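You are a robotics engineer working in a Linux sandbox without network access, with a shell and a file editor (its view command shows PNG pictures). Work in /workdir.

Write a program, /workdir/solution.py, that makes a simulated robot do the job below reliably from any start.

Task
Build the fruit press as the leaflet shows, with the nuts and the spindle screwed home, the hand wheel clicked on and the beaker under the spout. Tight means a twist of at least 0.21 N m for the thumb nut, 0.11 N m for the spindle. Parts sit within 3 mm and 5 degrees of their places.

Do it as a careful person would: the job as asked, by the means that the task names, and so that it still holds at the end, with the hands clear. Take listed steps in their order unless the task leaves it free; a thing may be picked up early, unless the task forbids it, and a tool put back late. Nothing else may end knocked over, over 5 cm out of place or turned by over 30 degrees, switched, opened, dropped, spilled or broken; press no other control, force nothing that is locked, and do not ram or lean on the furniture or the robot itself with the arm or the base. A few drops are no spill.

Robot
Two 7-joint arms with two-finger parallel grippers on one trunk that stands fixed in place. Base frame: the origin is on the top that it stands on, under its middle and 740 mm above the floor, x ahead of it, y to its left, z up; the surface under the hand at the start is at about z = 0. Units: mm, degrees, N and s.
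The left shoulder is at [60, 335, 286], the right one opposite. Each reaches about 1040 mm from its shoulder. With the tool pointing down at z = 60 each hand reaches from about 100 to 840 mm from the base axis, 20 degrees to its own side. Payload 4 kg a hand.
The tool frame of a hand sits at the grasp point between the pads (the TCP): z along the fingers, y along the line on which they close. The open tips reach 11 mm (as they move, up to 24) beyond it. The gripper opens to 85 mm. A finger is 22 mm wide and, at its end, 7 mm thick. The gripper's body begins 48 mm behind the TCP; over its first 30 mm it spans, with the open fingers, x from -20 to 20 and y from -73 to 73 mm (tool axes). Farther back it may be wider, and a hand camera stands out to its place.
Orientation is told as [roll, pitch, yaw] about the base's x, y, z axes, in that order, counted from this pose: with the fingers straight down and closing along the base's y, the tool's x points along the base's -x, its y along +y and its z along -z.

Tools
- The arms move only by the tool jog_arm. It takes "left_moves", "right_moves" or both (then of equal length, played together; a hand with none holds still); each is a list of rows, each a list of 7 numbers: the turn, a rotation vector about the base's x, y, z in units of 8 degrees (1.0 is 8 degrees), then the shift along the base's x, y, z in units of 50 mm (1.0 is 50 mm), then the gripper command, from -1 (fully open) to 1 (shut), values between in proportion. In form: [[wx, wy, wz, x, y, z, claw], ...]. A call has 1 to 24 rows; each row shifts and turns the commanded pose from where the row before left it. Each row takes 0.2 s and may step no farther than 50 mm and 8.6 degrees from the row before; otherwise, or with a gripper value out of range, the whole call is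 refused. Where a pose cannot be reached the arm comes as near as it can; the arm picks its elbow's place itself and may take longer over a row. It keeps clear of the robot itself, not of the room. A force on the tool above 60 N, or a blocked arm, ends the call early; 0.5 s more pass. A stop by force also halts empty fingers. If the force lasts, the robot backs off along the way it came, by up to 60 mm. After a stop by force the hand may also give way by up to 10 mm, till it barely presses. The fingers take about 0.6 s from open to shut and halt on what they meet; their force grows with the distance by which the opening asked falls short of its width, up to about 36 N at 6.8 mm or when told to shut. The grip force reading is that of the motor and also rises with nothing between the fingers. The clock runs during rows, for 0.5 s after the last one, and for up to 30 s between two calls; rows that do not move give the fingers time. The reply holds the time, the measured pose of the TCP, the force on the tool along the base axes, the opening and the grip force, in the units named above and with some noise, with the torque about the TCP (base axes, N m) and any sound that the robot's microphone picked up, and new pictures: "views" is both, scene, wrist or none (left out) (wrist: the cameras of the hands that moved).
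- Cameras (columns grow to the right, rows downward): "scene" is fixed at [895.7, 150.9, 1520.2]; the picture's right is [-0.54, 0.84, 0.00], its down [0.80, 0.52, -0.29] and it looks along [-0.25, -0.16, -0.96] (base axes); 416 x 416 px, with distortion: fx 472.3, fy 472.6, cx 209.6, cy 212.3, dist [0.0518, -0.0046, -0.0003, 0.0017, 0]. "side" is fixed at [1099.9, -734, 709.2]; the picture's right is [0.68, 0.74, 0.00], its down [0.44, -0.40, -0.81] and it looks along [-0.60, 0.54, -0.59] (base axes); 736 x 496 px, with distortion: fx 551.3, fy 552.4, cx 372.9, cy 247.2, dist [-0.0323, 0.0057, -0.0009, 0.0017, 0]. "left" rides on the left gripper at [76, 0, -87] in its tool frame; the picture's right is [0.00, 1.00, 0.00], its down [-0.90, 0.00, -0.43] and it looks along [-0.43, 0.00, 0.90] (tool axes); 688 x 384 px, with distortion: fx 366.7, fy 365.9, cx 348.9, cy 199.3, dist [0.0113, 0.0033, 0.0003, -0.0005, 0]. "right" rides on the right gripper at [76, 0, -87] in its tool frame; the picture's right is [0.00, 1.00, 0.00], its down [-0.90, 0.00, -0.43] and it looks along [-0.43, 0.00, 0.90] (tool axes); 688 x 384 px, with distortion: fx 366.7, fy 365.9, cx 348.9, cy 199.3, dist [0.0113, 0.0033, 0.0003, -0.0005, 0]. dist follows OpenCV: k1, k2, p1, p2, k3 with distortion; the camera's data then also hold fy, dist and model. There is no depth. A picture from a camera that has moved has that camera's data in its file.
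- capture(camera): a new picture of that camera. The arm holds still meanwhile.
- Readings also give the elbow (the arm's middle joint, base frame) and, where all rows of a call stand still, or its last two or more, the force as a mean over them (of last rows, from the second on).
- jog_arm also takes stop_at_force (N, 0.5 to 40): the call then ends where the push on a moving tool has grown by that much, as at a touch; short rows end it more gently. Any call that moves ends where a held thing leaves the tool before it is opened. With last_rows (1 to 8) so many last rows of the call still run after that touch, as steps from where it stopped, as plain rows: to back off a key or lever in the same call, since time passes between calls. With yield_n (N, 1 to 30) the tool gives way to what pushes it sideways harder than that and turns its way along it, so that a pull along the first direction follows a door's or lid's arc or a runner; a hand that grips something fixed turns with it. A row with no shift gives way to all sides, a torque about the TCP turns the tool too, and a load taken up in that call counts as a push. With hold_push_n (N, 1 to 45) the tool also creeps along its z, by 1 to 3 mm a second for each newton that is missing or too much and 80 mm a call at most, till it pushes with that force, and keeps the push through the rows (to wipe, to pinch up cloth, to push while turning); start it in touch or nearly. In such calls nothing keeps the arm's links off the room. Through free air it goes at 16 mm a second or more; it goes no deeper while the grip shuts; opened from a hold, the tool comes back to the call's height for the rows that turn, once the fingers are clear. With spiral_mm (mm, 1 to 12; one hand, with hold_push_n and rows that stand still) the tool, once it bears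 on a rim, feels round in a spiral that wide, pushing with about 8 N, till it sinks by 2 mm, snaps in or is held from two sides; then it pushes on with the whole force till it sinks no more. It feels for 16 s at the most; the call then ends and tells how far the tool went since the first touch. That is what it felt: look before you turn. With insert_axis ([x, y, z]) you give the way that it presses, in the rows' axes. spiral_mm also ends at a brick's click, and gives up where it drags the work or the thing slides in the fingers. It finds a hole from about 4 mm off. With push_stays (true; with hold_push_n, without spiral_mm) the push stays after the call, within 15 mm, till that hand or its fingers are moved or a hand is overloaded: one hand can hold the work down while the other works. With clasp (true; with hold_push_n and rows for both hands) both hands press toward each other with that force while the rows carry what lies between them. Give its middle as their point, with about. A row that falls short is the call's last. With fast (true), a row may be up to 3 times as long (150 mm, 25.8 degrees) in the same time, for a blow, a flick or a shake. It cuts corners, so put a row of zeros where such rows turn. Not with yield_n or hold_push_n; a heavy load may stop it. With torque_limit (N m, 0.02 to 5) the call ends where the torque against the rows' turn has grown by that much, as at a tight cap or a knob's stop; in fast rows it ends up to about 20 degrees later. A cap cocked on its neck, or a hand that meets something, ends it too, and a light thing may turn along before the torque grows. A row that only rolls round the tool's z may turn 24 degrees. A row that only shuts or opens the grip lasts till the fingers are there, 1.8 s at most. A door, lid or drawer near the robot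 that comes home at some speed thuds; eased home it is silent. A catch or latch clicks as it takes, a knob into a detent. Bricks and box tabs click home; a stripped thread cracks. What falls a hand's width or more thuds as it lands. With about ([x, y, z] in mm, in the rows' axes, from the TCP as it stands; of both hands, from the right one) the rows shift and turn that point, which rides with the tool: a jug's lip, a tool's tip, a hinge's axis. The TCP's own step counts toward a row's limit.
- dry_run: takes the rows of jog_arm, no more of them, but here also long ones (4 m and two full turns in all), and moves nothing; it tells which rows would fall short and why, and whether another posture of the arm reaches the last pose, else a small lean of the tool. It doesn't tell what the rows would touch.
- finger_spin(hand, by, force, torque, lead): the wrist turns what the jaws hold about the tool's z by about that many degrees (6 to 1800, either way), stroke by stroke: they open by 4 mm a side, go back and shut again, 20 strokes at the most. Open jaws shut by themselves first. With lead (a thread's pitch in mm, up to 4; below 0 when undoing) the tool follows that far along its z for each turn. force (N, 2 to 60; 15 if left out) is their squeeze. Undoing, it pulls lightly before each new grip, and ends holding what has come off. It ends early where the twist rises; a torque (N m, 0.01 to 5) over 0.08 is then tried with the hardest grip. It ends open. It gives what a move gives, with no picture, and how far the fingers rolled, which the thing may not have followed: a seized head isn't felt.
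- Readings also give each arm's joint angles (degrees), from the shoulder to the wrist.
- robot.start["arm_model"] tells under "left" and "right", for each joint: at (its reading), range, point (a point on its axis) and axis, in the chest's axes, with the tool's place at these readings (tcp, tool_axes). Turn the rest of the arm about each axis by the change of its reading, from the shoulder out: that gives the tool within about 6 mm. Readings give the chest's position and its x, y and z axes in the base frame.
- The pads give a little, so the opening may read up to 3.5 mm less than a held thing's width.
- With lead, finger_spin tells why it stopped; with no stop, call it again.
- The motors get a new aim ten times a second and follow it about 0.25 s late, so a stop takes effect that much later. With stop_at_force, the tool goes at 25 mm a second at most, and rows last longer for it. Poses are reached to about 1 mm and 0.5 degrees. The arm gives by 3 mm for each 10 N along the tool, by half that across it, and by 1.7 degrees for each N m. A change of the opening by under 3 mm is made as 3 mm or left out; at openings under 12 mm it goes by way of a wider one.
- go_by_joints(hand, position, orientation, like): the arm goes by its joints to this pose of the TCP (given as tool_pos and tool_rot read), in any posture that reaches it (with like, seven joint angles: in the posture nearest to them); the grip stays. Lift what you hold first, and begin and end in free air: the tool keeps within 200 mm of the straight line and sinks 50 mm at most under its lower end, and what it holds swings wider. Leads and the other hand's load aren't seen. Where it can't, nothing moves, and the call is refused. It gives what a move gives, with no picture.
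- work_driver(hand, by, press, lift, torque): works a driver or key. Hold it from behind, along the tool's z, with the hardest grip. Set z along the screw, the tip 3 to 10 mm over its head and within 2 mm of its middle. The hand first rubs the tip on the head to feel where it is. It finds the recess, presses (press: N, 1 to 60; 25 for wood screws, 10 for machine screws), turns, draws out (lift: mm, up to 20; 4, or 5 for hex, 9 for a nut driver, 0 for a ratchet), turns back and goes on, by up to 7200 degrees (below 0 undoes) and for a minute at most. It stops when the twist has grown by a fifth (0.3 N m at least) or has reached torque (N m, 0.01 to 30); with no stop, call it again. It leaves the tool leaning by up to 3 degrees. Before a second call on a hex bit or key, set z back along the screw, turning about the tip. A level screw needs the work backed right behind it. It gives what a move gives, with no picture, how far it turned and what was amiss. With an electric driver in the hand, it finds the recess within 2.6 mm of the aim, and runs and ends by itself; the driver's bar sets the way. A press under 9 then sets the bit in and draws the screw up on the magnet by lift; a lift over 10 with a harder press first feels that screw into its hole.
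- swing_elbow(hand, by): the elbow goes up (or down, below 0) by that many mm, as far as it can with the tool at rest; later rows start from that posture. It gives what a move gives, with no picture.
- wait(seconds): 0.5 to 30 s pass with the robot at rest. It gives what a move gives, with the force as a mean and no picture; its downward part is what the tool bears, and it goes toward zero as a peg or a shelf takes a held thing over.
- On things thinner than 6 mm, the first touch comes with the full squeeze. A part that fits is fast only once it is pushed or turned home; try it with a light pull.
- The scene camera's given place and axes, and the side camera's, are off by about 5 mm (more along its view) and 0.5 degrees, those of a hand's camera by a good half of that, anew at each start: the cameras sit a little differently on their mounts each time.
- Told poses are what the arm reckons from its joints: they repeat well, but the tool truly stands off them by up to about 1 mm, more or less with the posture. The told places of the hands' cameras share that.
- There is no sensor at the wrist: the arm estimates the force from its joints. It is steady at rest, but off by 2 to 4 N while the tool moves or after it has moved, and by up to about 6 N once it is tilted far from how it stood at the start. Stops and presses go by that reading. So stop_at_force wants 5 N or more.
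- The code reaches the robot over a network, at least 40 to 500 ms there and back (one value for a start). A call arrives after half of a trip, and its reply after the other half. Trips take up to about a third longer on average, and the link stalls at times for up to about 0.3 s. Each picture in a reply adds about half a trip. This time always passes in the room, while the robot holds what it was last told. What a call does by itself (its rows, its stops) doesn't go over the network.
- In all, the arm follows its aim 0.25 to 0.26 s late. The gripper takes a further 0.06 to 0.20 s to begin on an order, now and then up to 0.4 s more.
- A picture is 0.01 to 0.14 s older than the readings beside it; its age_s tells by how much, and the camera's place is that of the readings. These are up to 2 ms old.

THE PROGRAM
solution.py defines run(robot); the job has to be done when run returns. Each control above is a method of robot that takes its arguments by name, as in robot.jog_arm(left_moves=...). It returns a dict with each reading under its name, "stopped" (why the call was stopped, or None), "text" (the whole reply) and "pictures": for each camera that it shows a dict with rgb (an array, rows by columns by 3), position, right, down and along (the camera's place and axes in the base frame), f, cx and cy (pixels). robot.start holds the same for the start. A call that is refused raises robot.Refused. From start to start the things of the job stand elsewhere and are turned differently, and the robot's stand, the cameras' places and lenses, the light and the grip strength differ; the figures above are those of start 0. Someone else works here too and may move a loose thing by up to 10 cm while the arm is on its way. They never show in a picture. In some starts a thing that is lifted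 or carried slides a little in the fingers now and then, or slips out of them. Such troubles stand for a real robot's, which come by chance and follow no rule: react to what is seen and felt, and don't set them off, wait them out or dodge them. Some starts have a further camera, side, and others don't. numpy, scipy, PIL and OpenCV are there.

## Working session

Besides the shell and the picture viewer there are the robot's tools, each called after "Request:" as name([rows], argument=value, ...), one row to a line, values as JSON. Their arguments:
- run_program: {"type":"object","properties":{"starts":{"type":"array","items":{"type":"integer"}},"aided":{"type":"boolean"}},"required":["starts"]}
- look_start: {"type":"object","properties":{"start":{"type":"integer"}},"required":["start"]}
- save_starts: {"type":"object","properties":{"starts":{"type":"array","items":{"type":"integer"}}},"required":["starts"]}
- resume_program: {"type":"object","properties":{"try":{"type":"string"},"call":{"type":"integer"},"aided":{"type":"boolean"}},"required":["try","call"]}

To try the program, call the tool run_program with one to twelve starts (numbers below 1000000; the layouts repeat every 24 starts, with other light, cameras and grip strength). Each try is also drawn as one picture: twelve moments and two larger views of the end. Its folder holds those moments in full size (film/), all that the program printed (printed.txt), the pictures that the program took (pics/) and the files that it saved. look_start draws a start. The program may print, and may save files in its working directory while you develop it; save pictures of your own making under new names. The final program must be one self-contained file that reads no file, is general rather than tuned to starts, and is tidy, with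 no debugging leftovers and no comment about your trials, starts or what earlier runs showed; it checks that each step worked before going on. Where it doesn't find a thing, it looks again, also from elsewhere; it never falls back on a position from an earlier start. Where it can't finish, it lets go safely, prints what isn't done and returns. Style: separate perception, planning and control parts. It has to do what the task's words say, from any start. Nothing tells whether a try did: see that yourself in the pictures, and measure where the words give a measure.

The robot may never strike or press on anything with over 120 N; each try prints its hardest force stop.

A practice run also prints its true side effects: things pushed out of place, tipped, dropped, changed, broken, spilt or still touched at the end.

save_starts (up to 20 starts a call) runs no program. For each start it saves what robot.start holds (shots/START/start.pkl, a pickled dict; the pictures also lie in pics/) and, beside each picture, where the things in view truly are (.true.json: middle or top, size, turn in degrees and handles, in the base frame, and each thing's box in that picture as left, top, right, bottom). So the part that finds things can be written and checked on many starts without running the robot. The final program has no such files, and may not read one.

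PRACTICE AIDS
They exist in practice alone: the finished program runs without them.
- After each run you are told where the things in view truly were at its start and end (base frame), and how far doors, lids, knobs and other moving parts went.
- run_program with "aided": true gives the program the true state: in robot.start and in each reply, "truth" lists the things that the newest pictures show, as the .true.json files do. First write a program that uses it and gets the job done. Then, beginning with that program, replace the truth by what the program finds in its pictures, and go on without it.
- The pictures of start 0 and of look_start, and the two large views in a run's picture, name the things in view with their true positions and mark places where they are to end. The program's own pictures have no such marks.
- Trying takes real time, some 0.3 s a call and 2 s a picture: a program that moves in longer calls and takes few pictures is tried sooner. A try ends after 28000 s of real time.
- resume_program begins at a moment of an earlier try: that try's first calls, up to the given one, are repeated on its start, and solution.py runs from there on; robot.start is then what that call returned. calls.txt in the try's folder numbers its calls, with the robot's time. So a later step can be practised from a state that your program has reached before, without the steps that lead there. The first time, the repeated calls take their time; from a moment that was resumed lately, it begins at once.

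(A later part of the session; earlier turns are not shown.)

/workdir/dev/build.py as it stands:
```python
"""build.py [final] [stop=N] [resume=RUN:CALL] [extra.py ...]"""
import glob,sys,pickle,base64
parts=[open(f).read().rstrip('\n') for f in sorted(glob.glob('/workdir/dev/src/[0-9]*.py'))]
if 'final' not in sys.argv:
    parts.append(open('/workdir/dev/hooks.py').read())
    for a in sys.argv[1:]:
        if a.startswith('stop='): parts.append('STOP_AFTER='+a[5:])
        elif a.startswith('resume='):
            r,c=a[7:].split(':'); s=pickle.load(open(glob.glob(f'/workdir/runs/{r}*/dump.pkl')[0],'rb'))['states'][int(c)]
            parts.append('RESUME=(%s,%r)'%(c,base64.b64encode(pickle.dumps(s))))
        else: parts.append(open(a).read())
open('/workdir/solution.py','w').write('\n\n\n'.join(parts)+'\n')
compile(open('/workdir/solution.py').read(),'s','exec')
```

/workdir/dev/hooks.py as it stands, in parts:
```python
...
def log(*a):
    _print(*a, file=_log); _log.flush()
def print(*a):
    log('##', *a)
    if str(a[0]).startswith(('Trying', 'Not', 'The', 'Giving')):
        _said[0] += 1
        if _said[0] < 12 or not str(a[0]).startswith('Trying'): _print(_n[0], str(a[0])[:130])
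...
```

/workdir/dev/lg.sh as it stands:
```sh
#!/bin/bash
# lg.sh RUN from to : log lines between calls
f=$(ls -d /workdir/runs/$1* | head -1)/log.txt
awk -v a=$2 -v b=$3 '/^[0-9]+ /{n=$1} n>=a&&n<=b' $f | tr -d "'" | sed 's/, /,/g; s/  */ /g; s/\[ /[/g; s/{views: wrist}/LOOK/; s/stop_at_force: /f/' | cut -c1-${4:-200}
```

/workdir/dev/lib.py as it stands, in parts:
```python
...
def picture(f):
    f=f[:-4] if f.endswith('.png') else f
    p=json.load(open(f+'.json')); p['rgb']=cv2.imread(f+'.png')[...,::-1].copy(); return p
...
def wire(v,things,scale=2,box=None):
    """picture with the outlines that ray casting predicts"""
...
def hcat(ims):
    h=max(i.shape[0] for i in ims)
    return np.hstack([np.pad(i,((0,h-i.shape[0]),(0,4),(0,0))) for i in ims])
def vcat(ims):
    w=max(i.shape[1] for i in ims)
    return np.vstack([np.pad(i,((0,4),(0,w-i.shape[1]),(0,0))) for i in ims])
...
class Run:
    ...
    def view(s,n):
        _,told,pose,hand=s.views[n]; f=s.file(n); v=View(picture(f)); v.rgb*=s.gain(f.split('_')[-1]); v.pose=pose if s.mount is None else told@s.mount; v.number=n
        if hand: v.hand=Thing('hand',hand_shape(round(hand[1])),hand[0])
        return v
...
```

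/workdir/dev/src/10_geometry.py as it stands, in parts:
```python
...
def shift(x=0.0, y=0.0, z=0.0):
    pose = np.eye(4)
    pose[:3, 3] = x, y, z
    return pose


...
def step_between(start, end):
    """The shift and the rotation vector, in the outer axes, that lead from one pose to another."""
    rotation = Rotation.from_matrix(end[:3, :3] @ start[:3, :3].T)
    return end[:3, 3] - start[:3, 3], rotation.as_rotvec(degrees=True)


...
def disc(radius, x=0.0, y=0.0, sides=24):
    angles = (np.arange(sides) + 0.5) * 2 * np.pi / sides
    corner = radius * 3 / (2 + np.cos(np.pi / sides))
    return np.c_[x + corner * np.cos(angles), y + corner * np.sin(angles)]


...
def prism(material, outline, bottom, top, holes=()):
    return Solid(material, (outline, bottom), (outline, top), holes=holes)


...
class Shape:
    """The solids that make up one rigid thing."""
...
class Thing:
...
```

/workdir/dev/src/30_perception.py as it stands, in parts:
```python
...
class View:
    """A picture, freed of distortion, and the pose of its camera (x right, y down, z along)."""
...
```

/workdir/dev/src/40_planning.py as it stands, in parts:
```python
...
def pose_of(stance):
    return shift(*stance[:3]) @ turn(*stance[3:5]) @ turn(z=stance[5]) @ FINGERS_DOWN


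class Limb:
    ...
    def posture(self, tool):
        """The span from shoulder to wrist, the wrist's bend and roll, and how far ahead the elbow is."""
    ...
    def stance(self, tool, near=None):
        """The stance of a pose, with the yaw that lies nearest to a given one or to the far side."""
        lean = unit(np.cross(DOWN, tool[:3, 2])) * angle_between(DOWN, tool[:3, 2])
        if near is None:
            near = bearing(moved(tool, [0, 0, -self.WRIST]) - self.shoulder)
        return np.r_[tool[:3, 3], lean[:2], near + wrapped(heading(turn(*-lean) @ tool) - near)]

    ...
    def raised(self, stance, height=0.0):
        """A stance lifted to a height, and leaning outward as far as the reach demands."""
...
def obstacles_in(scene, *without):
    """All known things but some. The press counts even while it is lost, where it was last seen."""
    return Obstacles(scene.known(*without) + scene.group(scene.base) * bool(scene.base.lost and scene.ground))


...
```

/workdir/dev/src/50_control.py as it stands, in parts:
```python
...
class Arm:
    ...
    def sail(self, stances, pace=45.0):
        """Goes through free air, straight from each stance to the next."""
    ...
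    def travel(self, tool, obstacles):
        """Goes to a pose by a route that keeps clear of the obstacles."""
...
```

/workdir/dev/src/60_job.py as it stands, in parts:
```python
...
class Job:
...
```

```bash
cd /workdir/dev; ./lg.sh 016_start72 280 297 260; grep -a "find" /workdir/runs/016_start72/log.txt | head -30; cat t42.py; cat lib.py
```

```text
280 t1081 r fin0 {by: 1800,lead: np.float64(1.25),torque: 0.3} p[311.3,-25.8,264.9] r[0.4,0.9,-95.7] F[1.7,-0.6,-1.3] w44.4 the twist at the wrist rose to the torque asked for fingers rolled: 759.0 | strokes: 7 J 28 16 -28 98 8 67 26
281 t1087 r fin0 {by: 40,lead: np.float64(1.25),torque: 0.7} p[311.6,-26.0,264.8] r[-0.2,1.1,-135.7] F[1.0,-0.4,-1.0] w44.0 fingers rolled: 40.0 | strokes: 1 J 34 15 -21 98 6 66 -12
282 t1088 r jog1 p[311.6,-26.0,264.8] r[-0.2,1.1,-135.7] F[1.0,-0.4,-1.0] w41.2 J 34 15 -21 98 6 66 -12
283 t1090 r jog5 p[310.8,-26.8,300.8] r[-0.2,1.2,-135.7] F[0.9,-1.0,-1.7] w41.2 J 33 13 -21 94 5 73 -11
284 t1091 r jog4 p[312.0,-26.1,333.6] r[-0.2,-0.2,-136.8] F[1.3,0.2,-0.1] w41.2 J 34 13 -21 88 4 80 -12
285 t1092 r jog1 LOOK p[312.1,-26.0,333.4] r[-0.2,-0.2,-136.7] F[1.2,0.3,-0.2] w41.2 J 34 13 -21 88 4 80 -12
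 fit#168 v285 nutx1 sup 0.74 ext 67 d[-0.4 0. 0.1] [0.1 -0.3 -0. ] -> [312.1 -26.4 235.1] 43.3 mid[312.1 -26.5 247.1]
## seated nut True [-0.3 -0.3 0.1] [0.3 -0.2 -0. ]
==== step 14 spindle TRANSFER at call 285 cpu 188
 LOSE block [94.5 97.1 23.6]
## Trying again,as no arm can take the spindle to its place.
==== step 14 spindle SEARCH block False at call 285 cpu 190
286 t1097 r jog10 p[612.2,-171.2,439.7] r[9.5,12.6,-135.7] F[0.5,0.2,-1.6] w41.2 J 12 27 -12 50 9 88 23
287 t1098 r jog1 LOOK p[612.0,-171.1,439.8] r[9.6,12.7,-135.6] F[0.4,0.3,-1.3] w84.8 J 12 27 -12 50 9 88 23
288 t1102 r jog13 p[389.2,-585.0,380.8] r[0.1,0.4,-180.0] F[-0.1,0.2,0.3] w84.8 J -31 14 9 77 -2 89 40
289 t1105 l jog14 p[384.7,89.2,419.4] r[-0.3,-0.2,163.2] F[1.3,-0.9,-2.8] w26.5 J 4 19 -50 70 14 98 -33
290 t1107 l jog1 LOOK p[385.1,89.0,419.4] r[-0.3,-0.2,163.2] F[1.6,-1.4,-1.0] w85.3 J 4 19 -50 70 14 98 -33
 fit#169 v287 leafletx1 sup 0.91 ext 114 d[1.8 -4.4 0. ] [0. 0. -0.1] -> [477.3 -523.5 0. ] 25.3 mid[390.1 -564.8 131.5]
 fit#170 v287 rackx1 sup 0.81 ext 250 d[0.4 -0.1 0. ] [0. 0. -0.] -> [702.5 -221.5 0. ] 49.5 mid[702.5 -221.5 9.5]
 fit#171 v287 beakerx1 sup 0.76 ext 82 d[-2. -1.6 0. ] [0. 0. 0.] -> [464.4 69.9 0. ] 0.0 mid[464.4 69.9 23.6]
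 fit#172 v290 wheelx1 sup 0.79 ext 55 d[-3.6 -2. 0. ] [0. 0. -1.4] -> [176.9 215.6 0. ] -12.1 mid[176.9 215.6 14.5]
 fit#173 v287 blockx2 sup 0.22 ext 112 d[-0.8 1.9 0. ] [0. 0. 2.9] -> [882.3 -611.6 0. ] 44.2 mid[882.3 -611.6 23.6]
 fit#174 v287 blockx2 sup 0.14 ext 116 d[3.7 4.4 0. ] [0. 0. 9.3] -> [865.8 -605.2 0. ] 85.0 mid[865.8 -605.2 23.6]
 fit#175 v287 blockx2 sup 0.16 ext 105 d[-0.4 1.4 0. ] [0. 0. 3.] -> [930.5 -479.2 0. ] 44.2 mid[930.5 -479.2 23.6]
 fit#176 v290 blockx2 sup 0.73 ext 113 d[1. -1.1 0. ] [0. 0. -6.2] -> [90.6 94.9 0. ] 35.1 mid[90.6 94.9 23.6]
 fit#177 v290 blockx2 sup 0.73 ext 113 d[-16.8 1.2 0. ] [0. 0. -6.2] -> [90.8 94.9 0. ] 35.1 mid[90.8 94.9 23.6]
## find block 0.72 [91. 95.]
==== step 14 spindle TRANSFER at call 290 cpu 196
 LOSE block [90.6 94.9 23.6]
## Trying again,as no arm can take the spindle to its place.
==== step 14 spindle SEARCH block False at call 290 cpu 199
291 t1119 l jog14 p[389.7,585.7,380.2] r[0.2,-0.1,179.7] F[-2.4,-1.9,-0.4] w85.3 J -54 16 -22 76 6 90 33
292 t1123 r jog13 p[610.6,-170.3,440.0] r[9.7,12.5,-135.8] F[0.0,1.1,-1.1] w84.8 J 12 27 -11 50 9 88 22
293 t1124 r jog1 LOOK p[610.5,-170.6,440.1] r[9.7,12.6,-135.8] F[0.1,0.9,-1.1] w84.8 J 12 27 -11 50 9 88 22
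294 t1127 r jog13 p[389.2,-586.0,380.2] r[-0.2,0.0,-179.9] F[0.7,-0.8,-1.0] w84.8 J -31 14 9 77 -2 89 40
295 t1131 l jog14 p[385.0,90.6,419.5] r[0.0,0.3,163.7] F[-1.4,-3.2,5.0] w85.3 J 3 18 -50 71 14 97 -33
296 t1132 l jog1 LOOK p[385.0,90.6,419.5] r[0.0,0.3,163.7] F[-1.4,-3.3,5.0] w85.3 J 3 18 -50 71 14 97 -33
 fit#178 v293 leafletx1 sup 0.94 ext 114 d[-0.6 -0.4 0. ] [0. 0. -0.] -> [476.9 -524.1 0. ] 25.3 mid[389.7 -565.4 131.5]
 fit#179 v293 rackx1 sup 0.83 ext 249 d[-0.3 -0. 0. ] [0. 0. 0.] -> [702.3 -221.8 0. ] 49.5 mid[702.3 -221.8 9.5]
 fit#180 v293 beakerx1 sup 0.82 ext 82 d[-0.2 -0.1 0. ] [0. 0. 0.] -> [464.2 69.8 0. ] 0.0 mid[464.2 69.8 23.6]
 fit#181 v296 wheelx1 sup 0.75 ext 55 d[0.2 0.1 0. ] [0. 0. 0.4] -> [177.1 215.7 0. ] -11.7 mid[177.1 215.7 14.5]
 fit#182 v293 blockx2 sup 0.14 ext 124 d[-1.4 1.6 0. ] [0. 0. 4.1] -> [929.5 -474.9 0. ] 52.3 mid[929.5 -474.9 23.6]
 fit#183 v293 blockx2 sup 0.19 ext 116 d[0.8 0. 0. ] [0. 0. -5.1] -> [882.2 -611.8 0. ] 43.1 mid[882.2 -611.8 23.6]
 fit#184 v293 blockx2 sup 0.13 ext 116 d[0. -1. 0.] [0. 0. -8.6] -> [820. -590.5 0. ] 46.4 mid[820. -590.5 23.6]
 fit#185 v296 blockx2 sup 0.72 ext 113 d[1.4 -1. 0. ] [0. 0. -6.] -> [90.9 95.3 0. ] 35.3 mid[90.9 95.3 23.6]
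 fit#186 v296 blockx2 sup 0.26 ext 113 d[1.7 0.5 0. ] [0. 0. 0.5] -> [110.3 108.9 -0. ] 34.9 mid[110.3 108.9 23.6]
 fit#187 v296 blockx2 sup 0.18 ext 112 d[0.9 2.7 0. ] [0. 0. 1.8] -> [110. 94.8 0. ] 56.9 mid[110. 94.8 23.6]
## find block 0.67 [91. 95.]
==== step 14 spindle TRANSFER at call 296 cpu 204
 LOSE block [90.9 95.3 23.6]
## Trying again,as no arm can take the spindle to its place.
==== step 14 spindle SEARCH block False at call 296 cpu 206
297 t1142 l jog14 p[389.7,584.7,379.5] r[0.4,0.0,179.6] F[1.1,-2.5,0.3] w85.3 J -55 16 -23 76 6 90 32
## find base 0.86 [377. -94.]
## find leaflet 0.78 [-222. -373.]
## find rack 0.77 [ 699. -218.]
## find beam 0.9 [273. 263.]
## find black hoop 0.59 [231.  32.]
## find brass hoop 0.84 [ 507. -265.]
## find plunger 0.77 [ 575. -401.]
## find block 0.68 [94. 97.]
## find beaker 0.83 [466.  71.]
## find wheel 0.75 [181. 217.]
## find nut 0.87 [309. 128.]
## find nut 0.86 [388. 133.]
## find block 0.72 [91. 95.]
## find block 0.67 [91. 95.]
## find block 0.72 [91. 95.]
## find block 0.69 [91. 95.]
## find block 0.69 [91. 95.]
## find block 0.7 [91. 95.]
## find block 0.72 [91. 95.]
## find block 0.72 [91. 95.]
## find block 0.71 [90. 95.]
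## find block 0.72 [91. 95.]
## find block 0.73 [91. 95.]
## find block 0.72 [91. 95.]
from lib import *
R,S,L=state(sys.argv[1],int(sys.argv[2]))
sts=[t for t in S.parts() if t.fallen or (not t.built and S.touches_press(t))]
G=Strategy(S,L); spots=[]
for st in sts[:1]:
  print(st.name,st.middle,st.pose[:3,2],st.pose[:3,0],[(t.name,round(t.distance(st.skin).min(),1)) for t in S.known(st) if t.distance(st.skin).min()<40])
  ob=obstacles_in(S,st)
  for l in L:
    pl=G.places(l,st); spots+=[p[1].pose[:2,3] for p in pl if not p[0]]
    print([ (p[1].pose[:2,3].round()) for p in pl if not p[0]])
    for p,a in islice(plan_shunts(l,st,pl,ob),6): print('   ',pplan(p),a.pose[:2,2].round(1))
t=time.time(); print(pplan(G.next_transfer()),time.time()-t)
cv2.imwrite('/tmp/a.png',topmap(S,spots=spots))
import glob,json,pickle,sys,time,re,os
import builtins
for _f in sorted(glob.glob('/workdir/dev/src/[0-9]*.py')): exec(compile(open(_f).read(),_f,'exec'))
np.set_printoptions(suppress=True,precision=2,linewidth=170)
def picture(f):
    f=f[:-4] if f.endswith('.png') else f
    p=json.load(open(f+'.json')); p['rgb']=cv2.imread(f+'.png')[...,::-1].copy(); return p
def load(f,mount=np.eye(4),opening=85):
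    v=View(picture(f),mount)
    if 'left' in f or 'right' in f: v.hand=Thing('hand',hand_shape(opening),v.told@inverse(CAMERA_IN_TOOL))
    return v
def truth(folder):
    T={}
    for f in glob.glob(folder+'/000_*.true.json'):
        d=json.load(open(f)); d=d if isinstance(d,list) else d.get('things',d)
        for t in d: T[(t['name'],tuple(t['centre']))]=t
    return list(T.values())
def wire(v,things,scale=2,box=None):
    """picture with the outlines that ray casting predicts"""
    h,w=v.rgb.shape[:2]; x0,y0,x1,y1=box or (0,0,w,h)
    U,V=np.meshgrid(np.arange(x0*scale,x1*scale),np.arange(y0*scale,y1*scale))
    px=np.c_[(U.ravel()+.5)/scale-.5,(V.ravel()+.5)/scale-.5]
    out=[v.cast(things,px[i:i+100000]) for i in range(0,len(px),100000)]
    d,n,m=(np.concatenate(x) for x in zip(*out)); d=d.reshape(U.shape); n=n.reshape(*U.shape,3); m=m.reshape(U.shape)
    e=np.zeros(U.shape,bool)
    e[:,1:]|=(m[:,1:]!=m[:,:-1])|((n[:,1:]*n[:,:-1]).sum(2)<.88)|(np.abs(d[:,1:]-d[:,:-1])>5)
    e[1:]|=(m[1:]!=m[:-1])|((n[1:]*n[:-1]).sum(2)<.88)|(np.abs(d[1:]-d[:-1])>5)
    im=cv2.resize(v.rgb[y0:y1,x0:x1,::-1],None,fx=scale,fy=scale,interpolation=cv2.INTER_CUBIC).clip(0,255).astype(np.uint8)
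    im[e&((U+V)%4<2)]=(0,255,0)
    return im
def hcat(ims):
    h=max(i.shape[0] for i in ims)
    return np.hstack([np.pad(i,((0,h-i.shape[0]),(0,4),(0,0))) for i in ims])
def vcat(ims):
    w=max(i.shape[1] for i in ims)
    return np.vstack([np.pad(i,((0,4),(0,w-i.shape[1]),(0,0))) for i in ims])
M21=nudge([-0.06,3.4,3.26,0.09,-0.25,0.11])
P21=shift(504,252.07)@turn(z=9.5)
def truth_things(items):
    out=[]
    for t in items:
        n,(x,y,z),a=t['name'],t['centre'],t.get('yaw',0) or 0
        if n=='fruit press base': out.append(Thing('base',BASE,shift(x,y)@turn(z=a-90)@shift(-28.5)))
        elif n=='stave': out.append(Thing('stave',STAVE,shift(x,y,z-51)@turn(z=a+90)))
        elif n=='cross beam': out.append(Thing('beam',BEAM,shift(x,y,z-10)@turn(z=a+90)))
        elif n=='black hoop': out.append(Thing(n,BLACK_HOOP,shift(x,y,z-8)@turn(z=a-90)))
        elif n=='brass hoop': out.append(Thing(n,BRASS_HOOP,shift(x,y,z-8)@turn(z=a-90)))
        elif n=='plunger': out.append(Thing(n,PLUNGER,shift(x,y,z-51)))
        elif n=='thumb nut': out.append(Thing('nut',NUT,shift(x,y,z-12)))
        elif n=='juice beaker': out.append(Thing('beaker',BEAKER,shift(x,y,z-24)))
    st=[t for t in out if t.name=='stave']
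    if len(st)==8:
        c=np.mean([t.pose[:3,3] for t in st],0); out.append(Thing('rack',RACK,shift(c[0],c[1])@turn(z=heading(st[0].pose))))
    return out
def dots(o,scale=2,box=None,im=None):
    v=o.view; h,w=v.rgb.shape[:2]
    if im is None: im=cv2.resize(v.rgb[...,::-1],None,fx=scale,fy=scale,interpolation=cv2.INTER_CUBIC).clip(0,255).astype(np.uint8)
    if len(o.points):
        off,tr=o.matches(np.zeros(len(o.points)),.8)
        for p,t in zip(o.pixels,tr/o.weights.clip(1e-6)):
            cv2.circle(im,tuple(int(round(x)) for x in (p+.5)*scale-.5),1,(0,255,0) if t>.4 else (255,0,255),-1)
    if box=='auto' and len(o.points):
        a=np.maximum(o.pixels.min(0)-15,0)*scale; b=(o.pixels.max(0)+15)*scale; im=im[int(a[1]):int(b[1]),int(a[0]):int(b[0])]
    return im
def pstr(T): return '(%.2f %.2f %.2f | %.2f %.2f %.2f)'%(*T[:3,3],*Rotation.from_matrix(T[:3,:3]).as_euler('xyz',degrees=True))
from scipy.spatial import cKDTree
def dimfit(make,p0,views,poses,others=None,sig=(1,1,1,.2,.2,.3),psig=3,rounds=4,first=(4,4,1,0,0,3),show=True):
    """fits the dimensions p0 (dict) of make(p) with a loose pose per view"""
    names=list(p0); p=np.array([p0[k] for k in names],float); start=p.copy()
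    mk=lambda p: make(type('P',(),dict(zip(names,p))))
    lines=lambda sh:[np.vstack(x) for x in zip(*(s.lines() for s in sh.solids))]
    poses=[P.copy() for P in poses]; others=others or [[]]*len(views); sig=np.array(sig,float)
    sh=mk(p)
    if first is not None:
        for i,v in enumerate(views): poses[i]=fit([v],[Thing('x',sh,poses[i])],others[i],poses[i]@shift(*sh.middle),first).motion@poses[i]
    pri=np.zeros((len(views),6))
    for rd in range(rounds):
        sh=mk(p); S,E=lines(sh); L=norm(E-S,axis=1); cnt=np.where(L>8.6,np.round(L/2.5),1).astype(int)
        line=np.repeat(np.arange(len(S)),cnt); share=np.concatenate([(np.arange(n)+.5)/n for n in cnt])[:,None]
        pts=S[line]*(1-share)+E[line]*share; tree=cKDTree(pts); D=[]
        for k in range(len(p)):
            q=p.copy(); q[k]+=.01; S2,E2=lines(mk(q)); D.append(((S2[line]*(1-share)+E2[line]*share)-pts)/.01)
        D=np.array(D); n=len(p)+6*len(views); J=[]; O=[]
        for i,v in enumerate(views):
            o=Outline(v,[Thing('x',sh,poses[i])],others[i],8); fr=poses[i]@shift(*sh.middle); r=o.rates(fr)
            idx=tree.query(moved(inverse(poses[i]),o.points))[1]
            j=np.zeros((len(idx),n)); j[:,:len(p)]=np.einsum('knd,nd->nk',D[:,idx],r[:,:3]); j[:,len(p)+6*i:len(p)+6*i+6]=r*sig
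            J.append(j); O.append(o)
        x=np.zeros(n)
        for blur in ((3,2.5,2,1.5) if rd==0 else (2,1.5,1.2,1)) if rd<2 else (1.2,1,.8,.8):
            A=np.diag(np.r_[np.full(len(p),1/psig**2),np.ones(n-len(p))]); b=np.r_[(start-p)/psig**2,-pri.ravel()]; sup=0;ext=0
            for o,j in zip(O,J):
                off,t=o.matches(j@x,blur); A=A+j.T@(j*t[:,None]); b=b+j.T@(off*t); sup+=t.sum(); ext+=o.weights.sum()
            x=np.linalg.solve(A,b)
        p=p+x[:len(p)]; d=x[len(p):].reshape(-1,6); pri+=d
        for i in range(len(views)):
            poses[i]=poses[i]@shift(*sh.middle)@nudge(d[i]*sig)@shift(*-sh.middle)
    sd=np.sqrt(np.diag(np.linalg.inv(A)))
    print('support %.2f'%(sup/ext),' '.join('%s=%.2f(%.2f)'%z for z in zip(names,p,sd)))
    if show:
        for P in poses: print('  ',pstr(P))
    return mk(p),poses
class Run:
    def __init__(s,name):
        s.dir=glob.glob(f'/workdir/runs/{name}*')[0]; d=pickle.load(open(s.dir+'/dump.pkl','rb')); s.records=d['records']; s.states=d['states']
        s.files=sorted(glob.glob(s.dir+'/pics/*[te].json')); s.files=[f for f in s.files if 'true' not in f]
        s.pos=np.array([json.load(open(f))['position'] for f in s.files]); s.mount=None; s.shots='/workdir/shots/%d/pics'%(int(s.dir.split('start')[-1])%24)
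        s.views={v[0]:v for r in s.records for v in r['views']}
    def file(s,n): return s.files[norm(s.pos-s.views[n][1][:3,3],axis=1).argmin()][:-5]
    def view(s,n):
        _,told,pose,hand=s.views[n]; f=s.file(n); v=View(picture(f)); v.rgb*=s.gain(f.split('_')[-1]); v.pose=pose if s.mount is None else told@s.mount; v.number=n
        if hand: v.hand=Thing('hand',hand_shape(round(hand[1])),hand[0])
        return v
    def gain(s,cam):
        G=s.__dict__.setdefault('gains',{})
        if cam not in G:
            c=Camera()
            for f in sorted(glob.glob(s.dir+f'/pics/*_{cam}.png'))[:6]: c.view(picture(f))
            G[cam]=np.exp(-np.median(c.casts,0)).astype(np.float32) if c.casts and not os.environ.get('NOWB') else 1
        return G[cam]
    def rec(s,i):
        r=s.records[i]; un=lambda L:[Thing(n,globals()[sh],p) for n,sh,p in L]
        return [s.view(v[0]) for v in r['views']],un(r['things']),un(r['others']),r['frame'],r['spread'],r['motion']
    def find(s,name): return [i for i,r in enumerate(s.records) if r['things'][0][0]==name and r['views'][0][3] is not None and r['views'][0][0]>13]
def crop(v,thing,scale=3,pad=14,overlay=None):
    px=v.project(moved(thing.pose,thing.shape.corners)); h,w=v.rgb.shape[:2]
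    x0,y0=np.clip(px.min(0)-pad,0,[w-8,h-8]).astype(int); x1,y1=np.clip(px.max(0)+pad,8,[w,h]).astype(int)
    return wire(v,overlay,scale,(x0,y0,x1,y1)) if overlay else cv2.resize(v.rgb[y0:y1,x0:x1,::-1],None,fx=scale,fy=scale,interpolation=cv2.INTER_CUBIC).clip(0,255).astype(np.uint8)
def recal(R):
    ids=[i for i in R.find('base') if len(R.records[i]['things'])==1 and R.records[i]['spread'][0]==6]
    V=[R.rec(i)[0][0] for i in ids]; _,T,O,*_=R.rec(ids[0]); b=T[0]; b.pose[2,3]=0
    R.mount,b.pose=calibrate(V,b,O); R.base=b; return R
def table_views(Rs,name,shape,period=0,maxn=14,first=(5,5,0,0,0,6),until=None):
    """all views that show a thing still on the table"""
    out=[]
    for R in Rs:
        seen=set(); tr=[t for t in truth_things(truth(R.shots)) if t.name==name]
        for i,r in enumerate(R.records):
            n=r['views'][0][0]
            if n in seen or n<14 or r['views'][0][3] is None: continue
            seen.add(n); V,T,O,fr,sp,mo=R.rec(i); v=V[0]
            for t in T+O:
                if t.name==name and abs(t.pose[2,3])<4:
                    P=t.pose.copy(); P[2,3]=0; P=shift(*P[:3,3])@turn(z=heading(P))
                    if tr: P=min(tr,key=lambda q:norm(q.pose[:3,3]-P[:3,3])).pose
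                    th=Thing(name,shape,P)
                    if v.shows(moved(P,shape.corners)).mean()>.6:
                        oth=[o for o in T+O if o is not t]
                        f=fit([v],[th],oth,centre_frame(th),first if period else first[:3]+(0,0,0))
                        if f.support>.4: out.append((norm(v.pose[:3,3]-P[:3,3]),f.extent,v,f.motion@P,oth))
    out.sort(key=lambda o:-o[1]); return [o[2:] for o in out[:maxn]]
def show(views,shape,fn,n=5,scale=3,name='x'):
    ims=[]
    for v,P,O in views[:n]:
        t=Thing(name,shape,P); o=Outline(v,[t],O,4); ims.append(dots(o,scale,'auto'))
    cv2.imwrite('/workdir/tmp/'+fn,hcat(ims))
def drops(name):
    R=Run(name); D=pickle.load(open(R.dir+'/drops.pkl','rb')); TR=pickle.load(open(R.dir+'/dump.pkl','rb'))['truth']
    for d in D:
        for v in d['views']: R.views[v[0]]=v
        d['V']=[R.view(v[0]) for v in d['views']]
        for v in d['V']: v.doubt=0
        d['K']=[Thing(n,globals()[sh],p) for n,sh,p in d['known']]
        d['truth']=[t for v in d['views'] for t in TR.get(v[0],[])]
    return R,D
def state(run,call):
    R=Run(run); s=R.states[call]; S=Scene(); T=S.things
    for t,(n,p,h,l,lost,sought,b) in zip(T,s['things']):
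        t.pose,t.host,t.lift,t.lost,t.sought,t.built=p,None if h is None else T[h],l,lost,sought,None if b is None else STEPS[b]
    S.fixtures=[Thing('leaflet',LEAFLET,p) for p in s['fixtures']]; S.ground=list(s['ground'].astype(float))
    S.colours.update({k:[c.astype(np.float32) for c in v] for k,v in s['colours'].items()})
    limbs=[Limb([60,335*k,286]) for k in (1,-1)]
    for l,a in zip(limbs,s['arms']): l.shunned=list(a[5])
    return R,S,limbs
def lastviews(R,call,n=2,overlay=None,scale=1):
    ns=sorted(k for k in R.views if k<=call)[-n:]
    return [wire(R.view(k),overlay,scale) if overlay else R.view(k).rgb[...,::-1].astype(np.uint8) for k in ns]
def huntviews(R,i,overlay=False):
    h=pickle.load(open(R.dir+'/dump.pkl','rb'))['hunts'][i]
    for v in h['views']: R.views[v[0]]=v
    V=[R.view(v[0]) for v in h['views']]
    part=Thing(h['part'][0],globals()[h['part'][1]],h['result'][1])
    return h,V,part
def pplan(p):
    return p and f"{p.part.name}@{p.part.middle.round()} {'L' if p.limb.shoulder[1]>0 else 'R'} cost {p.cost:.1f} w{p.grasp.width} -> {p.host and p.host.name} {p.target()[:3,3].round()} tilt {angle_between(p.target()[:3,2],UP):.0f}"
def topmap(S,extra=(),size=900,spots=()):
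    im=np.full((size,size,3),255,np.uint8); k=size/1300
    P=lambda p:(int((650-p[1])*k),int((1000-p[0])*k))
    g=np.array(S.ground); h=g[ConvexHull(g).vertices]; cv2.polylines(im,[np.array([P(p) for p in h])],True,(200,200,200),1)
    for t in list(S.known())+list(extra):
        for s in t.shape.solids:
            c=moved(t.pose,s.rings.reshape(-1,3)); hull=cv2.convexHull(np.array([P(p) for p in c]))
            cv2.polylines(im,[hull],True,(0,0,255) if t in extra else (0,140,0) if t.fallen else (0,0,0),1)
    for y in (335,-335): cv2.circle(im,P((60,y)),6,(255,0,0),-1)
    for p in spots: cv2.circle(im,P(p),4,(255,0,255),-1)
    return im[:int(1050*k)]
```

```bash
cd /workdir/dev; ls /workdir/runs | tr '\n' ' '; for r in /workdir/runs/*; do s=${r##*start}; if [ $((s%24)) = 0 ] && [ -f $r/log.txt ]; then echo $r; grep -a -A9 "PLAN spindle" $r/log.txt | grep -av "fit#" | cut -c1-200 | head -12; fi; done; cat e*.py | grep -n -B2 -A6 TRUNK | head -60
```

```text
003_start21 004_start21 005_start21 006_start1 006_start2 006_start21 006_start4 007_start21 007_start3 008_start3 009_start3 010_start3 011_start3 012_start3 013_start24 013_start25 013_start26 013_start28 013_start29 013_start30 013_start31 013_start32 014_start24 014_start28 014_start33 014_start34 014_start35 014_start36 014_start37 014_start38 014_start39 014_start40 014_start41 014_start42 015_start48 015_start49 015_start50 015_start51 015_start52 015_start53 015_start54 015_start55 015_start56 015_start57 015_start65 015_start66 016_start72 016_start73 016_start74 016_start75 016_start76 016_start77 016_start78 016_start79 016_start80 016_start81 016_start82 016_start83 /workdir/runs/013_start24
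/workdir/runs/014_start24
/workdir/runs/015_start48
/workdir/runs/016_start72
113-sub('L','''SHOVE = 100.0       # how far someone may have moved one
114-''','''SHOVE = 100.0       # how far someone may have moved one
115:TRUNK = 180.0       # how far the hands keep from the robot's axis
116-''')
117-sub('L','''        if not 265 < span < 722 or bend > 112 or roll > 152:
118-            return np.inf
119-''','''        clearance = norm(moved(tool, [[0, 0, 0], [0, 0, -self.WRIST]])[:, :2], axis=1).min()
120:        if not 265 < span < 722 or bend > 112 or roll > 152 or clearance < TRUNK:
121-            return np.inf
122-''')
123-sub('L','''            lifted, foot = (np.r_[end[:2], height, end[3:]] for end in (first, top))
124-''','''            lifted, foot = (limb.raised(np.r_[end[:2], height, end[3:]]) for end in (first, top))
125-''')
126-sub('L','''def plan_placing(limb, part, grasp, host, seat, obstacles, rest=np.eye(4)):''','''@lru_cache(maxsize=1024)
--
167-''')
168-sub('L','''    grid = grid[depth_within(ground, grid) > -130]
169:''','''    grid = grid[(depth_within(ground, grid) > -130) & (norm(grid, axis=1) > TRUNK + 50)]
170-''')
171-sub('L','''class Strategy:''','''@dataclass
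172-class Drag:
173-    cost: float
174-    limb: Limb
175-    part: Thing
```

```bash
cd /workdir/dev; cat sh.sh; for s in 73 75 76 77 78; do echo ---- $s; ./sh.sh 016_start$s 0 999 | grep -a -v "^==== step" | grep -a -E "Trying|hunt|LOSE|DRAG|groped|pushed|PLAN.*(None|rack|block)" | cut -c1-170; done
```

```text
#!/bin/bash
./lg.sh $1 $2 $3 ${4:-140} | grep -a "^##\|^====\|TRUE\|LOSE\|DROP\|STOP\|held thing\|reach\|hunt#" | grep -av "## touched\|## find" | sed 's/ J [-0-9 ]*$//; s/ cpu [0-9]*//; s/Trying again,as/T:/'
---- 73
## pushed 2.3
## pushed 9.2
## pushed 1.8
 LOSE nut [644.9 421.6 12. ]
 hunt#0
## hunt nut 54 [673. 359. 12.] 3
## pushed 1.6
---- 75
 LOSE base [597.8 236.5 123.5]
## pushed 1.4
## pushed 1.7
## pushed 3.5
## pushed 2.7
## PLAN stave left 1.22 32 1.13 rack
## pushed 1.6
## pushed 0.2
## pushed 2.1
 LOSE beam [742.7 536. 122.4]
 hunt#0
## hunt beam 74 [720. 545. 7.] 1
## pushed 0.5
 LOSE nut [629.5 485.3 42.5]
 hunt#1
## hunt nut 55 [636. 474. 11.] 63
## PLAN nut left 2.75 29.5 1.28 None
## pushed 2.6
## pushed -1.7
---- 76
## pushed 2.4
---- 77
## pushed 1.5
 LOSE nut [653.2 332. 12. ]
 hunt#0
## hunt nut 70 [609. 393. 12.] 3
## pushed 2.2
---- 78
## pushed 2.0
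## pushed 1.3
## pushed 1.6
## pushed 0.1
 LOSE nut [720.8 450.2 42.2]
 hunt#0
## hunt nut 72 [720. 450. 12.] 2
 LOSE nut [569.7 444.6 291.6]
 hunt#1
## hunt nut 52 [643. 432. 11.] 178
## PLAN nut left 14.56 17 2.31 None
 LOSE nut [666.7 430.2 44.9]
 hunt#2
## hunt nut 66 [669. 441. 12.] 180
## PLAN nut left 13.71 17 2.42 None
 LOSE nut [676.6 436.2 81.7]
 hunt#3
## hunt nut 69 [704. 451. 12.] 180
## PLAN nut left 14.54 29.5 2.38 None
 LOSE nut [680. 426.8 14.5]
 hunt#4
## hunt nut 59 [681. 426. 14.] 89
## PLAN nut left 3.98 29.5 1.87 None
## pushed 2.4
```

```bash
cd /workdir/dev; ls /workdir/runs/016_start72/film /workdir/runs/016_start72/pics | tail -30; grep -a -n "real\|wall" /workdir/runs/016_start72/log.txt
```

```text
360_left.json
360_left.png
364_right.json
364_right.png
367_left.json
367_left.png
370_right.json
370_right.png
373_left.json
373_left.png
376_right.json
376_right.png
379_left.json
379_left.png
383_right.json
383_right.png
386_left.json
386_left.png
389_right.json
389_right.png
392_left.json
392_left.png
395_right.json
395_right.png
398_left.json
398_left.png
402_right.json
402_right.png
405_left.json
405_left.png
1:wall 13:43:21 cameras ['scene', 'right', 'left', 'side']
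784:wall 14:40:57
```

View /workdir/runs/016_start72/film.png

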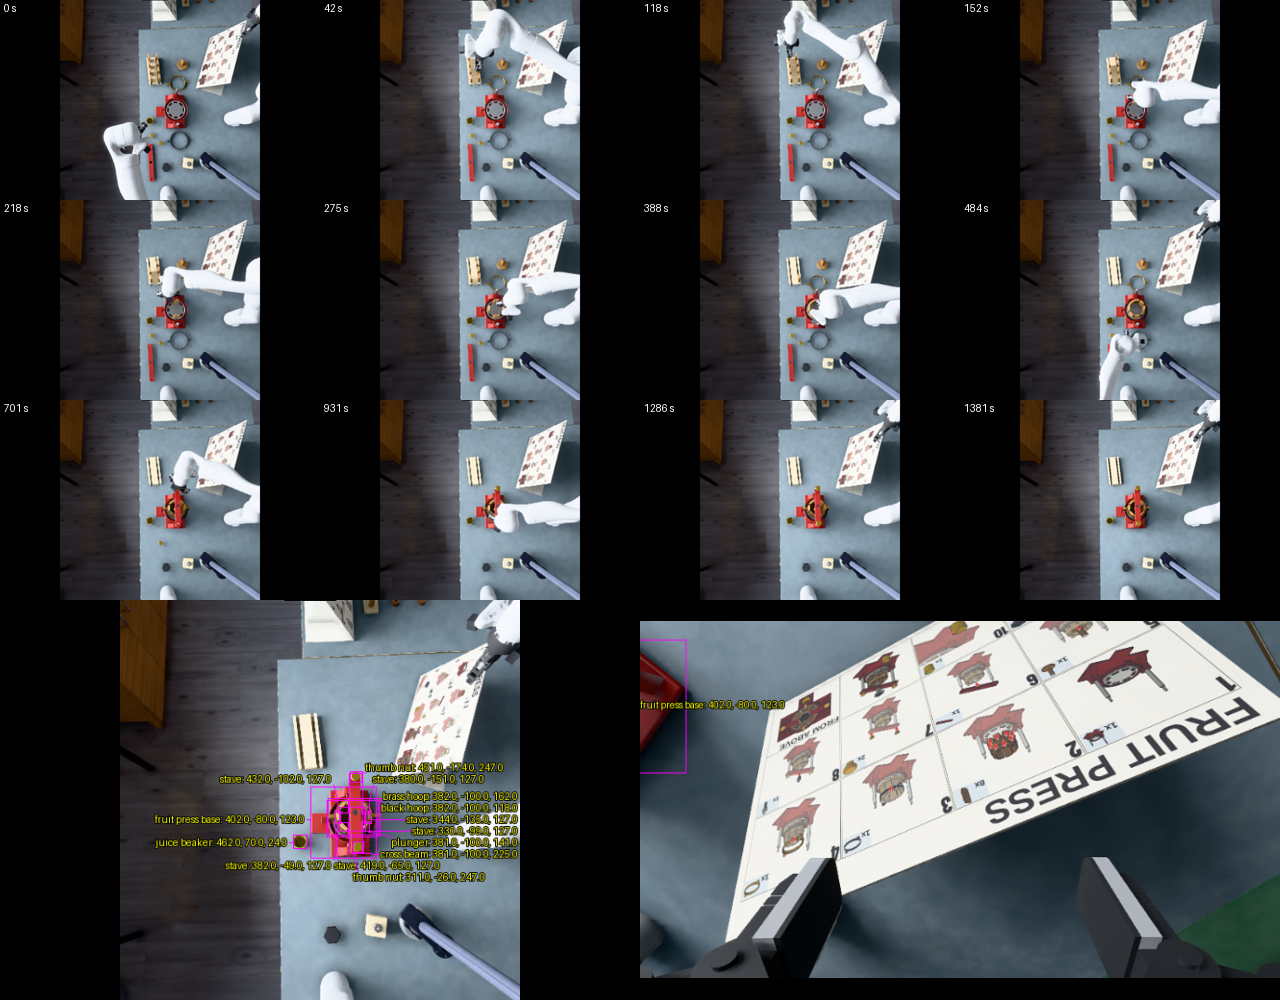

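```bash
cd /workdir/dev; cat > t60.py <<'E'
from lib import *
R=Run('016_start72'); v=R.view(290)
side=cv2.imread(R.dir+'/pics/000_side.png') if os.path.exists(R.dir+'/pics/000_side.png') else cv2.imread('/workdir/shots/0/pics/000_side.png')
sc=cv2.imread(sorted(glob.glob(R.dir+'/pics/*_scene.png'))[-1])
cv2.imwrite('/tmp/a.png',vcat([cv2.resize(v.rgb[...,::-1].clip(0,255).astype(np.uint8),None,fx=1.7,fy=1.7),hcat([side,sc])]))
print(v.pose)
E
python3 t60.py
```

```text
[[ -0.29  -0.86  -0.41 455.98]
 [ -0.96   0.26   0.13  65.33]
 [ -0.     0.43  -0.9  506.37]
 [  0.     0.     0.     1.  ]]
```

View /tmp/a.png

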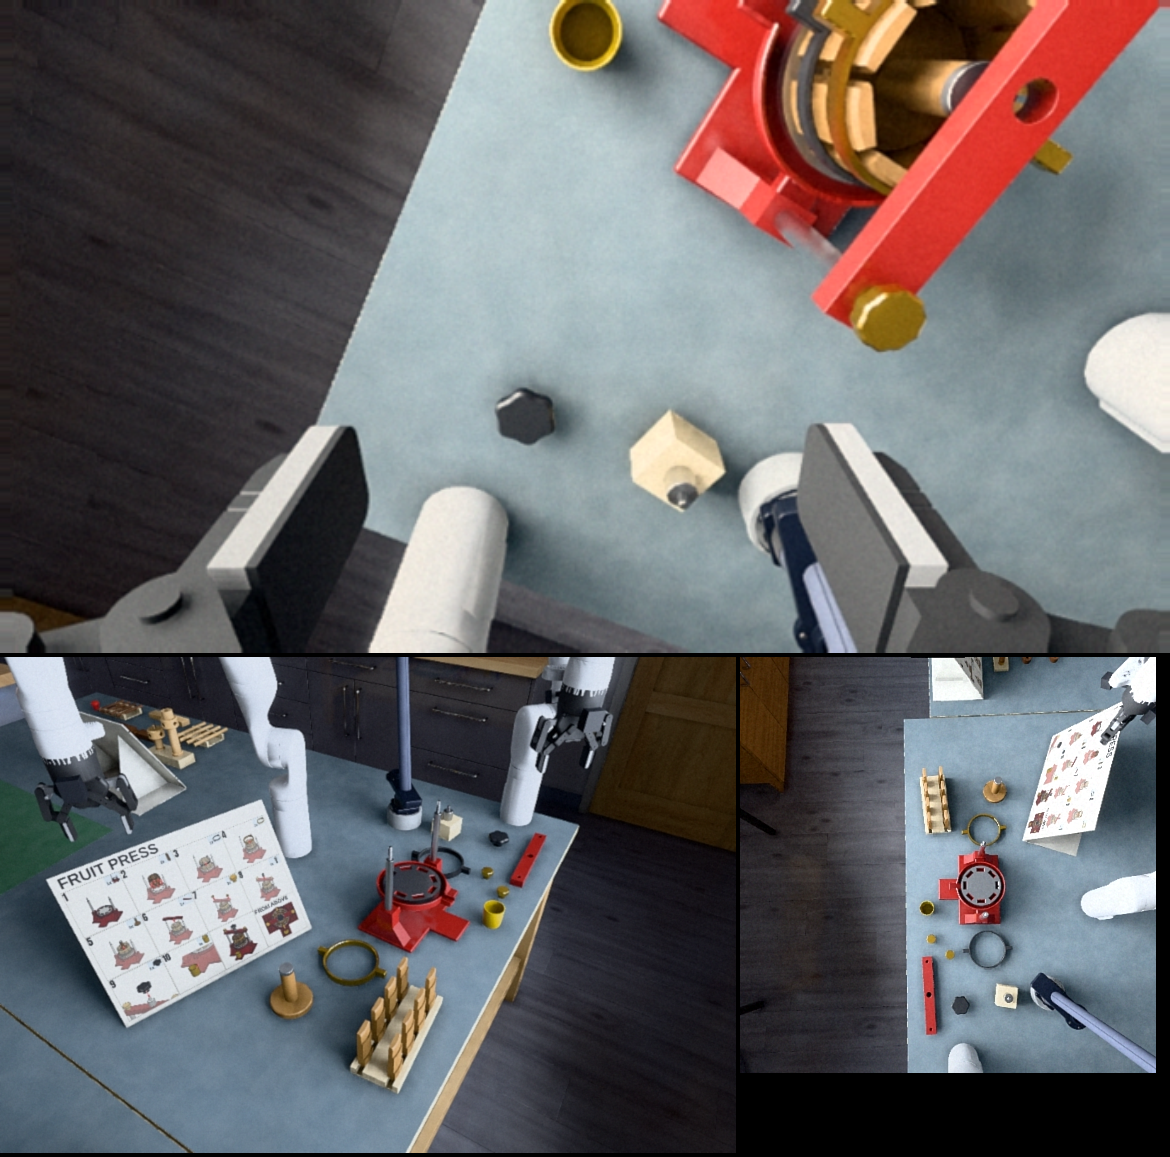

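```bash
cd /workdir/dev; cat > ex9.py <<'E'
def run(robot):
    job = Job(robot); link = job.lookout.link
    for arm in job.lookout.arms:
        arm.sail([arm.limb.raised(arm.stance, 400)])
    for arm, other in (job.lookout.arms, job.lookout.arms[::-1]):
        other.travel(other.parking, obstacles_in(job.scene))
        arm.sail([np.r_[300, 100 * arm.sign, 300, 0, 0, arm.limb.stance(pose_of([300, 100*arm.sign, 300, 0, 0, 0]))[5]]])
        for x, y in ((91, 95), (130, 0), (100, 0), (60, 100), (160, 60)):
            for yaw in range(-180, 180, 30):
                top = arm.limb.stance(pose_of([x, y, 200, 0, 0, yaw])); low = top.copy(); low[2] = 58
                mid = (arm.stance + top) / 2
                chain = [arm.aim, pose_of(mid), pose_of(top), pose_of(low)]
                rows = [[*(r / 8), *(o / 50), -0.0] for o, r in (step_between(a, b) for a, b in zip(chain, chain[1:]))]
                try: t = robot.dry_run(**{arm.side + '_moves': np.round(rows, 4).tolist()})['text']
                except Exception as e: t = repr(e)
                log(arm.side, x, y, yaw, np.round(arm.limb.posture(pose_of(low))), t.replace('\n', ' | ')[:420])
E
python3 build.py ex9.py
```

```text
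(no output)
```

Request:
run_program(starts=[72])

```text
start 72: the program ran to its end; ended at 31 s after 128 calls; force stops 0; side effects: none; picture: runs/017_start72/film.png
truly, at the start (base frame, mm): fruit press base middle [402.0, -80.0, 123.0], turned 133.0 degrees; stave middle [778.0, -250.0, 57.0], turned -40.0 degrees; stave middle [739.0, -216.0, 57.0], turned -40.0 degrees; stave middle [699.0, -183.0, 57.0], turned -40.0 degrees; stave middle [660.0, -149.0, 57.0], turned -40.0 degrees; stave middle [742.0, -293.0, 57.0], turned -40.0 degrees; stave middle [703.0, -259.0, 57.0], turned -40.0 degrees; stave middle [663.0, -225.0, 57.0], turned -40.0 degrees; stave middle [623.0, -192.0, 57.0], turned -40.0 degrees; black hoop middle [226.0, 31.0, 8.0], turned 137.0 degrees; brass hoop middle [510.0, -269.0, 8.0], turned 140.0 degrees; plunger middle [577.0, -403.0, 51.0], turned 159.0 degrees; cross beam middle [270.0, 264.0, 10.0], turned 137.0 degrees; juice beaker middle [462.0, 70.0, 24.0], turned 139.0 degrees; thumb nut middle [384.0, 133.0, 12.0], turned 119.0 degrees; thumb nut middle [305.0, 128.0, 12.0], turned 123.0 degrees
truly, at the end (base frame, mm): fruit press base middle [402.0, -80.0, 123.0], turned 133.0 degrees; stave middle [778.0, -250.0, 57.0], turned -40.0 degrees; stave middle [739.0, -216.0, 57.0], turned -40.0 degrees; stave middle [699.0, -183.0, 57.0], turned -40.0 degrees; stave middle [660.0, -149.0, 57.0], turned -40.0 degrees; stave middle [742.0, -293.0, 57.0], turned -40.0 degrees; stave middle [703.0, -259.0, 57.0], turned -40.0 degrees; stave middle [663.0, -225.0, 57.0], turned -40.0 degrees; stave middle [623.0, -192.0, 57.0], turned -40.0 degrees; black hoop middle [226.0, 31.0, 8.0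], turned 137.0 degrees; brass hoop middle [510.0, -269.0, 8.0], turned 140.0 degrees; plunger middle [577.0, -403.0, 51.0], turned 159.0 degrees; cross beam middle [270.0, 264.0, 10.0], turned 137.0 degrees; juice beaker middle [462.0, 70.0, 24.0], turned 139.0 degrees; thumb nut middle [384.0, 133.0, 12.0], turned 119.0 degrees; thumb nut middle [305.0, 128.0, 12.0], turned 123.0 degrees
```

```bash
cd /workdir/dev; grep -a -E "^(left|right) " /workdir/runs/017_start72/log.txt | sed 's/  */ /g' | cut -c1-330 | head -26
```

```text
left 91 95 -180 [255. 14. 97. 167.] every row is in reach
left 91 95 -150 [255. 14. 67. 167.] every row is in reach
left 91 95 -120 [255. 14. 37. 167.] every row is in reach
left 91 95 -90 [255. 14. 7. 167.] every row is in reach
left 91 95 -60 [255. 14. 23. 167.] every row is in reach
left 91 95 -30 [255. 14. 53. 167.] every row is in reach
left 91 95 0 [255. 14. 83. 167.] every row is in reach
left 91 95 30 [255. 14. 113. 167.] every row is in reach
left 91 95 60 [255. 14. 143. 167.] every row is in reach
left 91 95 90 [255. 14. 173. 167.] every row is in reach
left 91 95 120 [255. 14. 157. 167.] every row is in reach
left 91 95 150 [255. 14. 127. 167.] every row is in reach
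left 130 0 -180 [352. 25. 102. 209.] every row is in reach
left 130 0 -150 [352. 25. 72. 209.] every row is in reach
left 130 0 -120 [352. 25. 42. 209.] every row is in reach
left 130 0 -90 [352. 25. 12. 209.] every row is in reach
left 130 0 -60 [352. 25. 18. 209.] every row is in reach
left 130 0 -30 [352. 25. 48. 209.] every row is in reach
left 130 0 0 [352. 25. 78. 209.] every row is in reach
left 130 0 30 [352. 25. 108. 209.] every row is in reach
left 130 0 60 [352. 25. 138. 209.] every row is in reach
left 130 0 90 [352. 25. 168. 209.] every row is in reach
left 130 0 120 [352. 25. 162. 209.] every row is in reach
left 130 0 150 [352. 25. 132. 209.] every row is in reach
left 100 0 -180 [347. 25. 97. 206.] every row is in reach
left 100 0 -150 [347. 25. 67. 206.] every row is in reach
```

```bash
cd /workdir/dev; grep -a -E "^(left|right) " /workdir/runs/017_start72/log.txt | sed 's/  */ /g' | grep -av "every row" | cut -c1-300 | head -40;  grep -a -E "^(left|right) " /workdir/runs/017_start72/log.txt | grep -ac "every row"
```

```text
right 100 0 -180 [347. 25. 97. 207.] right hand would fall short: row 3 (row 3: the arm would meet the robot's body; short by 4.0 mm and 0.0 degrees; no clear posture reaches the last pose from here; it does with the tool turned by [-15.0, 0.0, 0.0] degrees about the base axes)
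119
```

```bash
cd /workdir/dev; cat > t61.py <<'E'
from lib import *
POST=Shape(prism('steel',disc(45),0,35),prism('steel',disc(35),35,140),prism('steel',disc(14),140,900))
ARM=Shape(prism('steel',disc(47),0,345))
T=[Thing('p',POST,shift(0,0)),Thing('a',ARM,shift(60,335)),Thing('a',ARM,shift(60,-335))]
ims=[]
for st in (0,1):
  a=View(picture(f'/workdir/shots/{st}/pics/000_side.png')) if os.path.exists(f'/workdir/shots/{st}/pics/000_side.png') else None
  b=View(picture(f'/workdir/shots/{st}/pics/000_scene.png'))
  ims.append(hcat([wire(v,T,1) for v in (a,b) if v]))
R=Run('016_start72'); v=R.view(290)
ims.append(wire(v,T,2,(200,200,688,384)))
cv2.imwrite('/tmp/a.png',vcat(ims))
E
python3 t61.py
```

```text
(no output)
```

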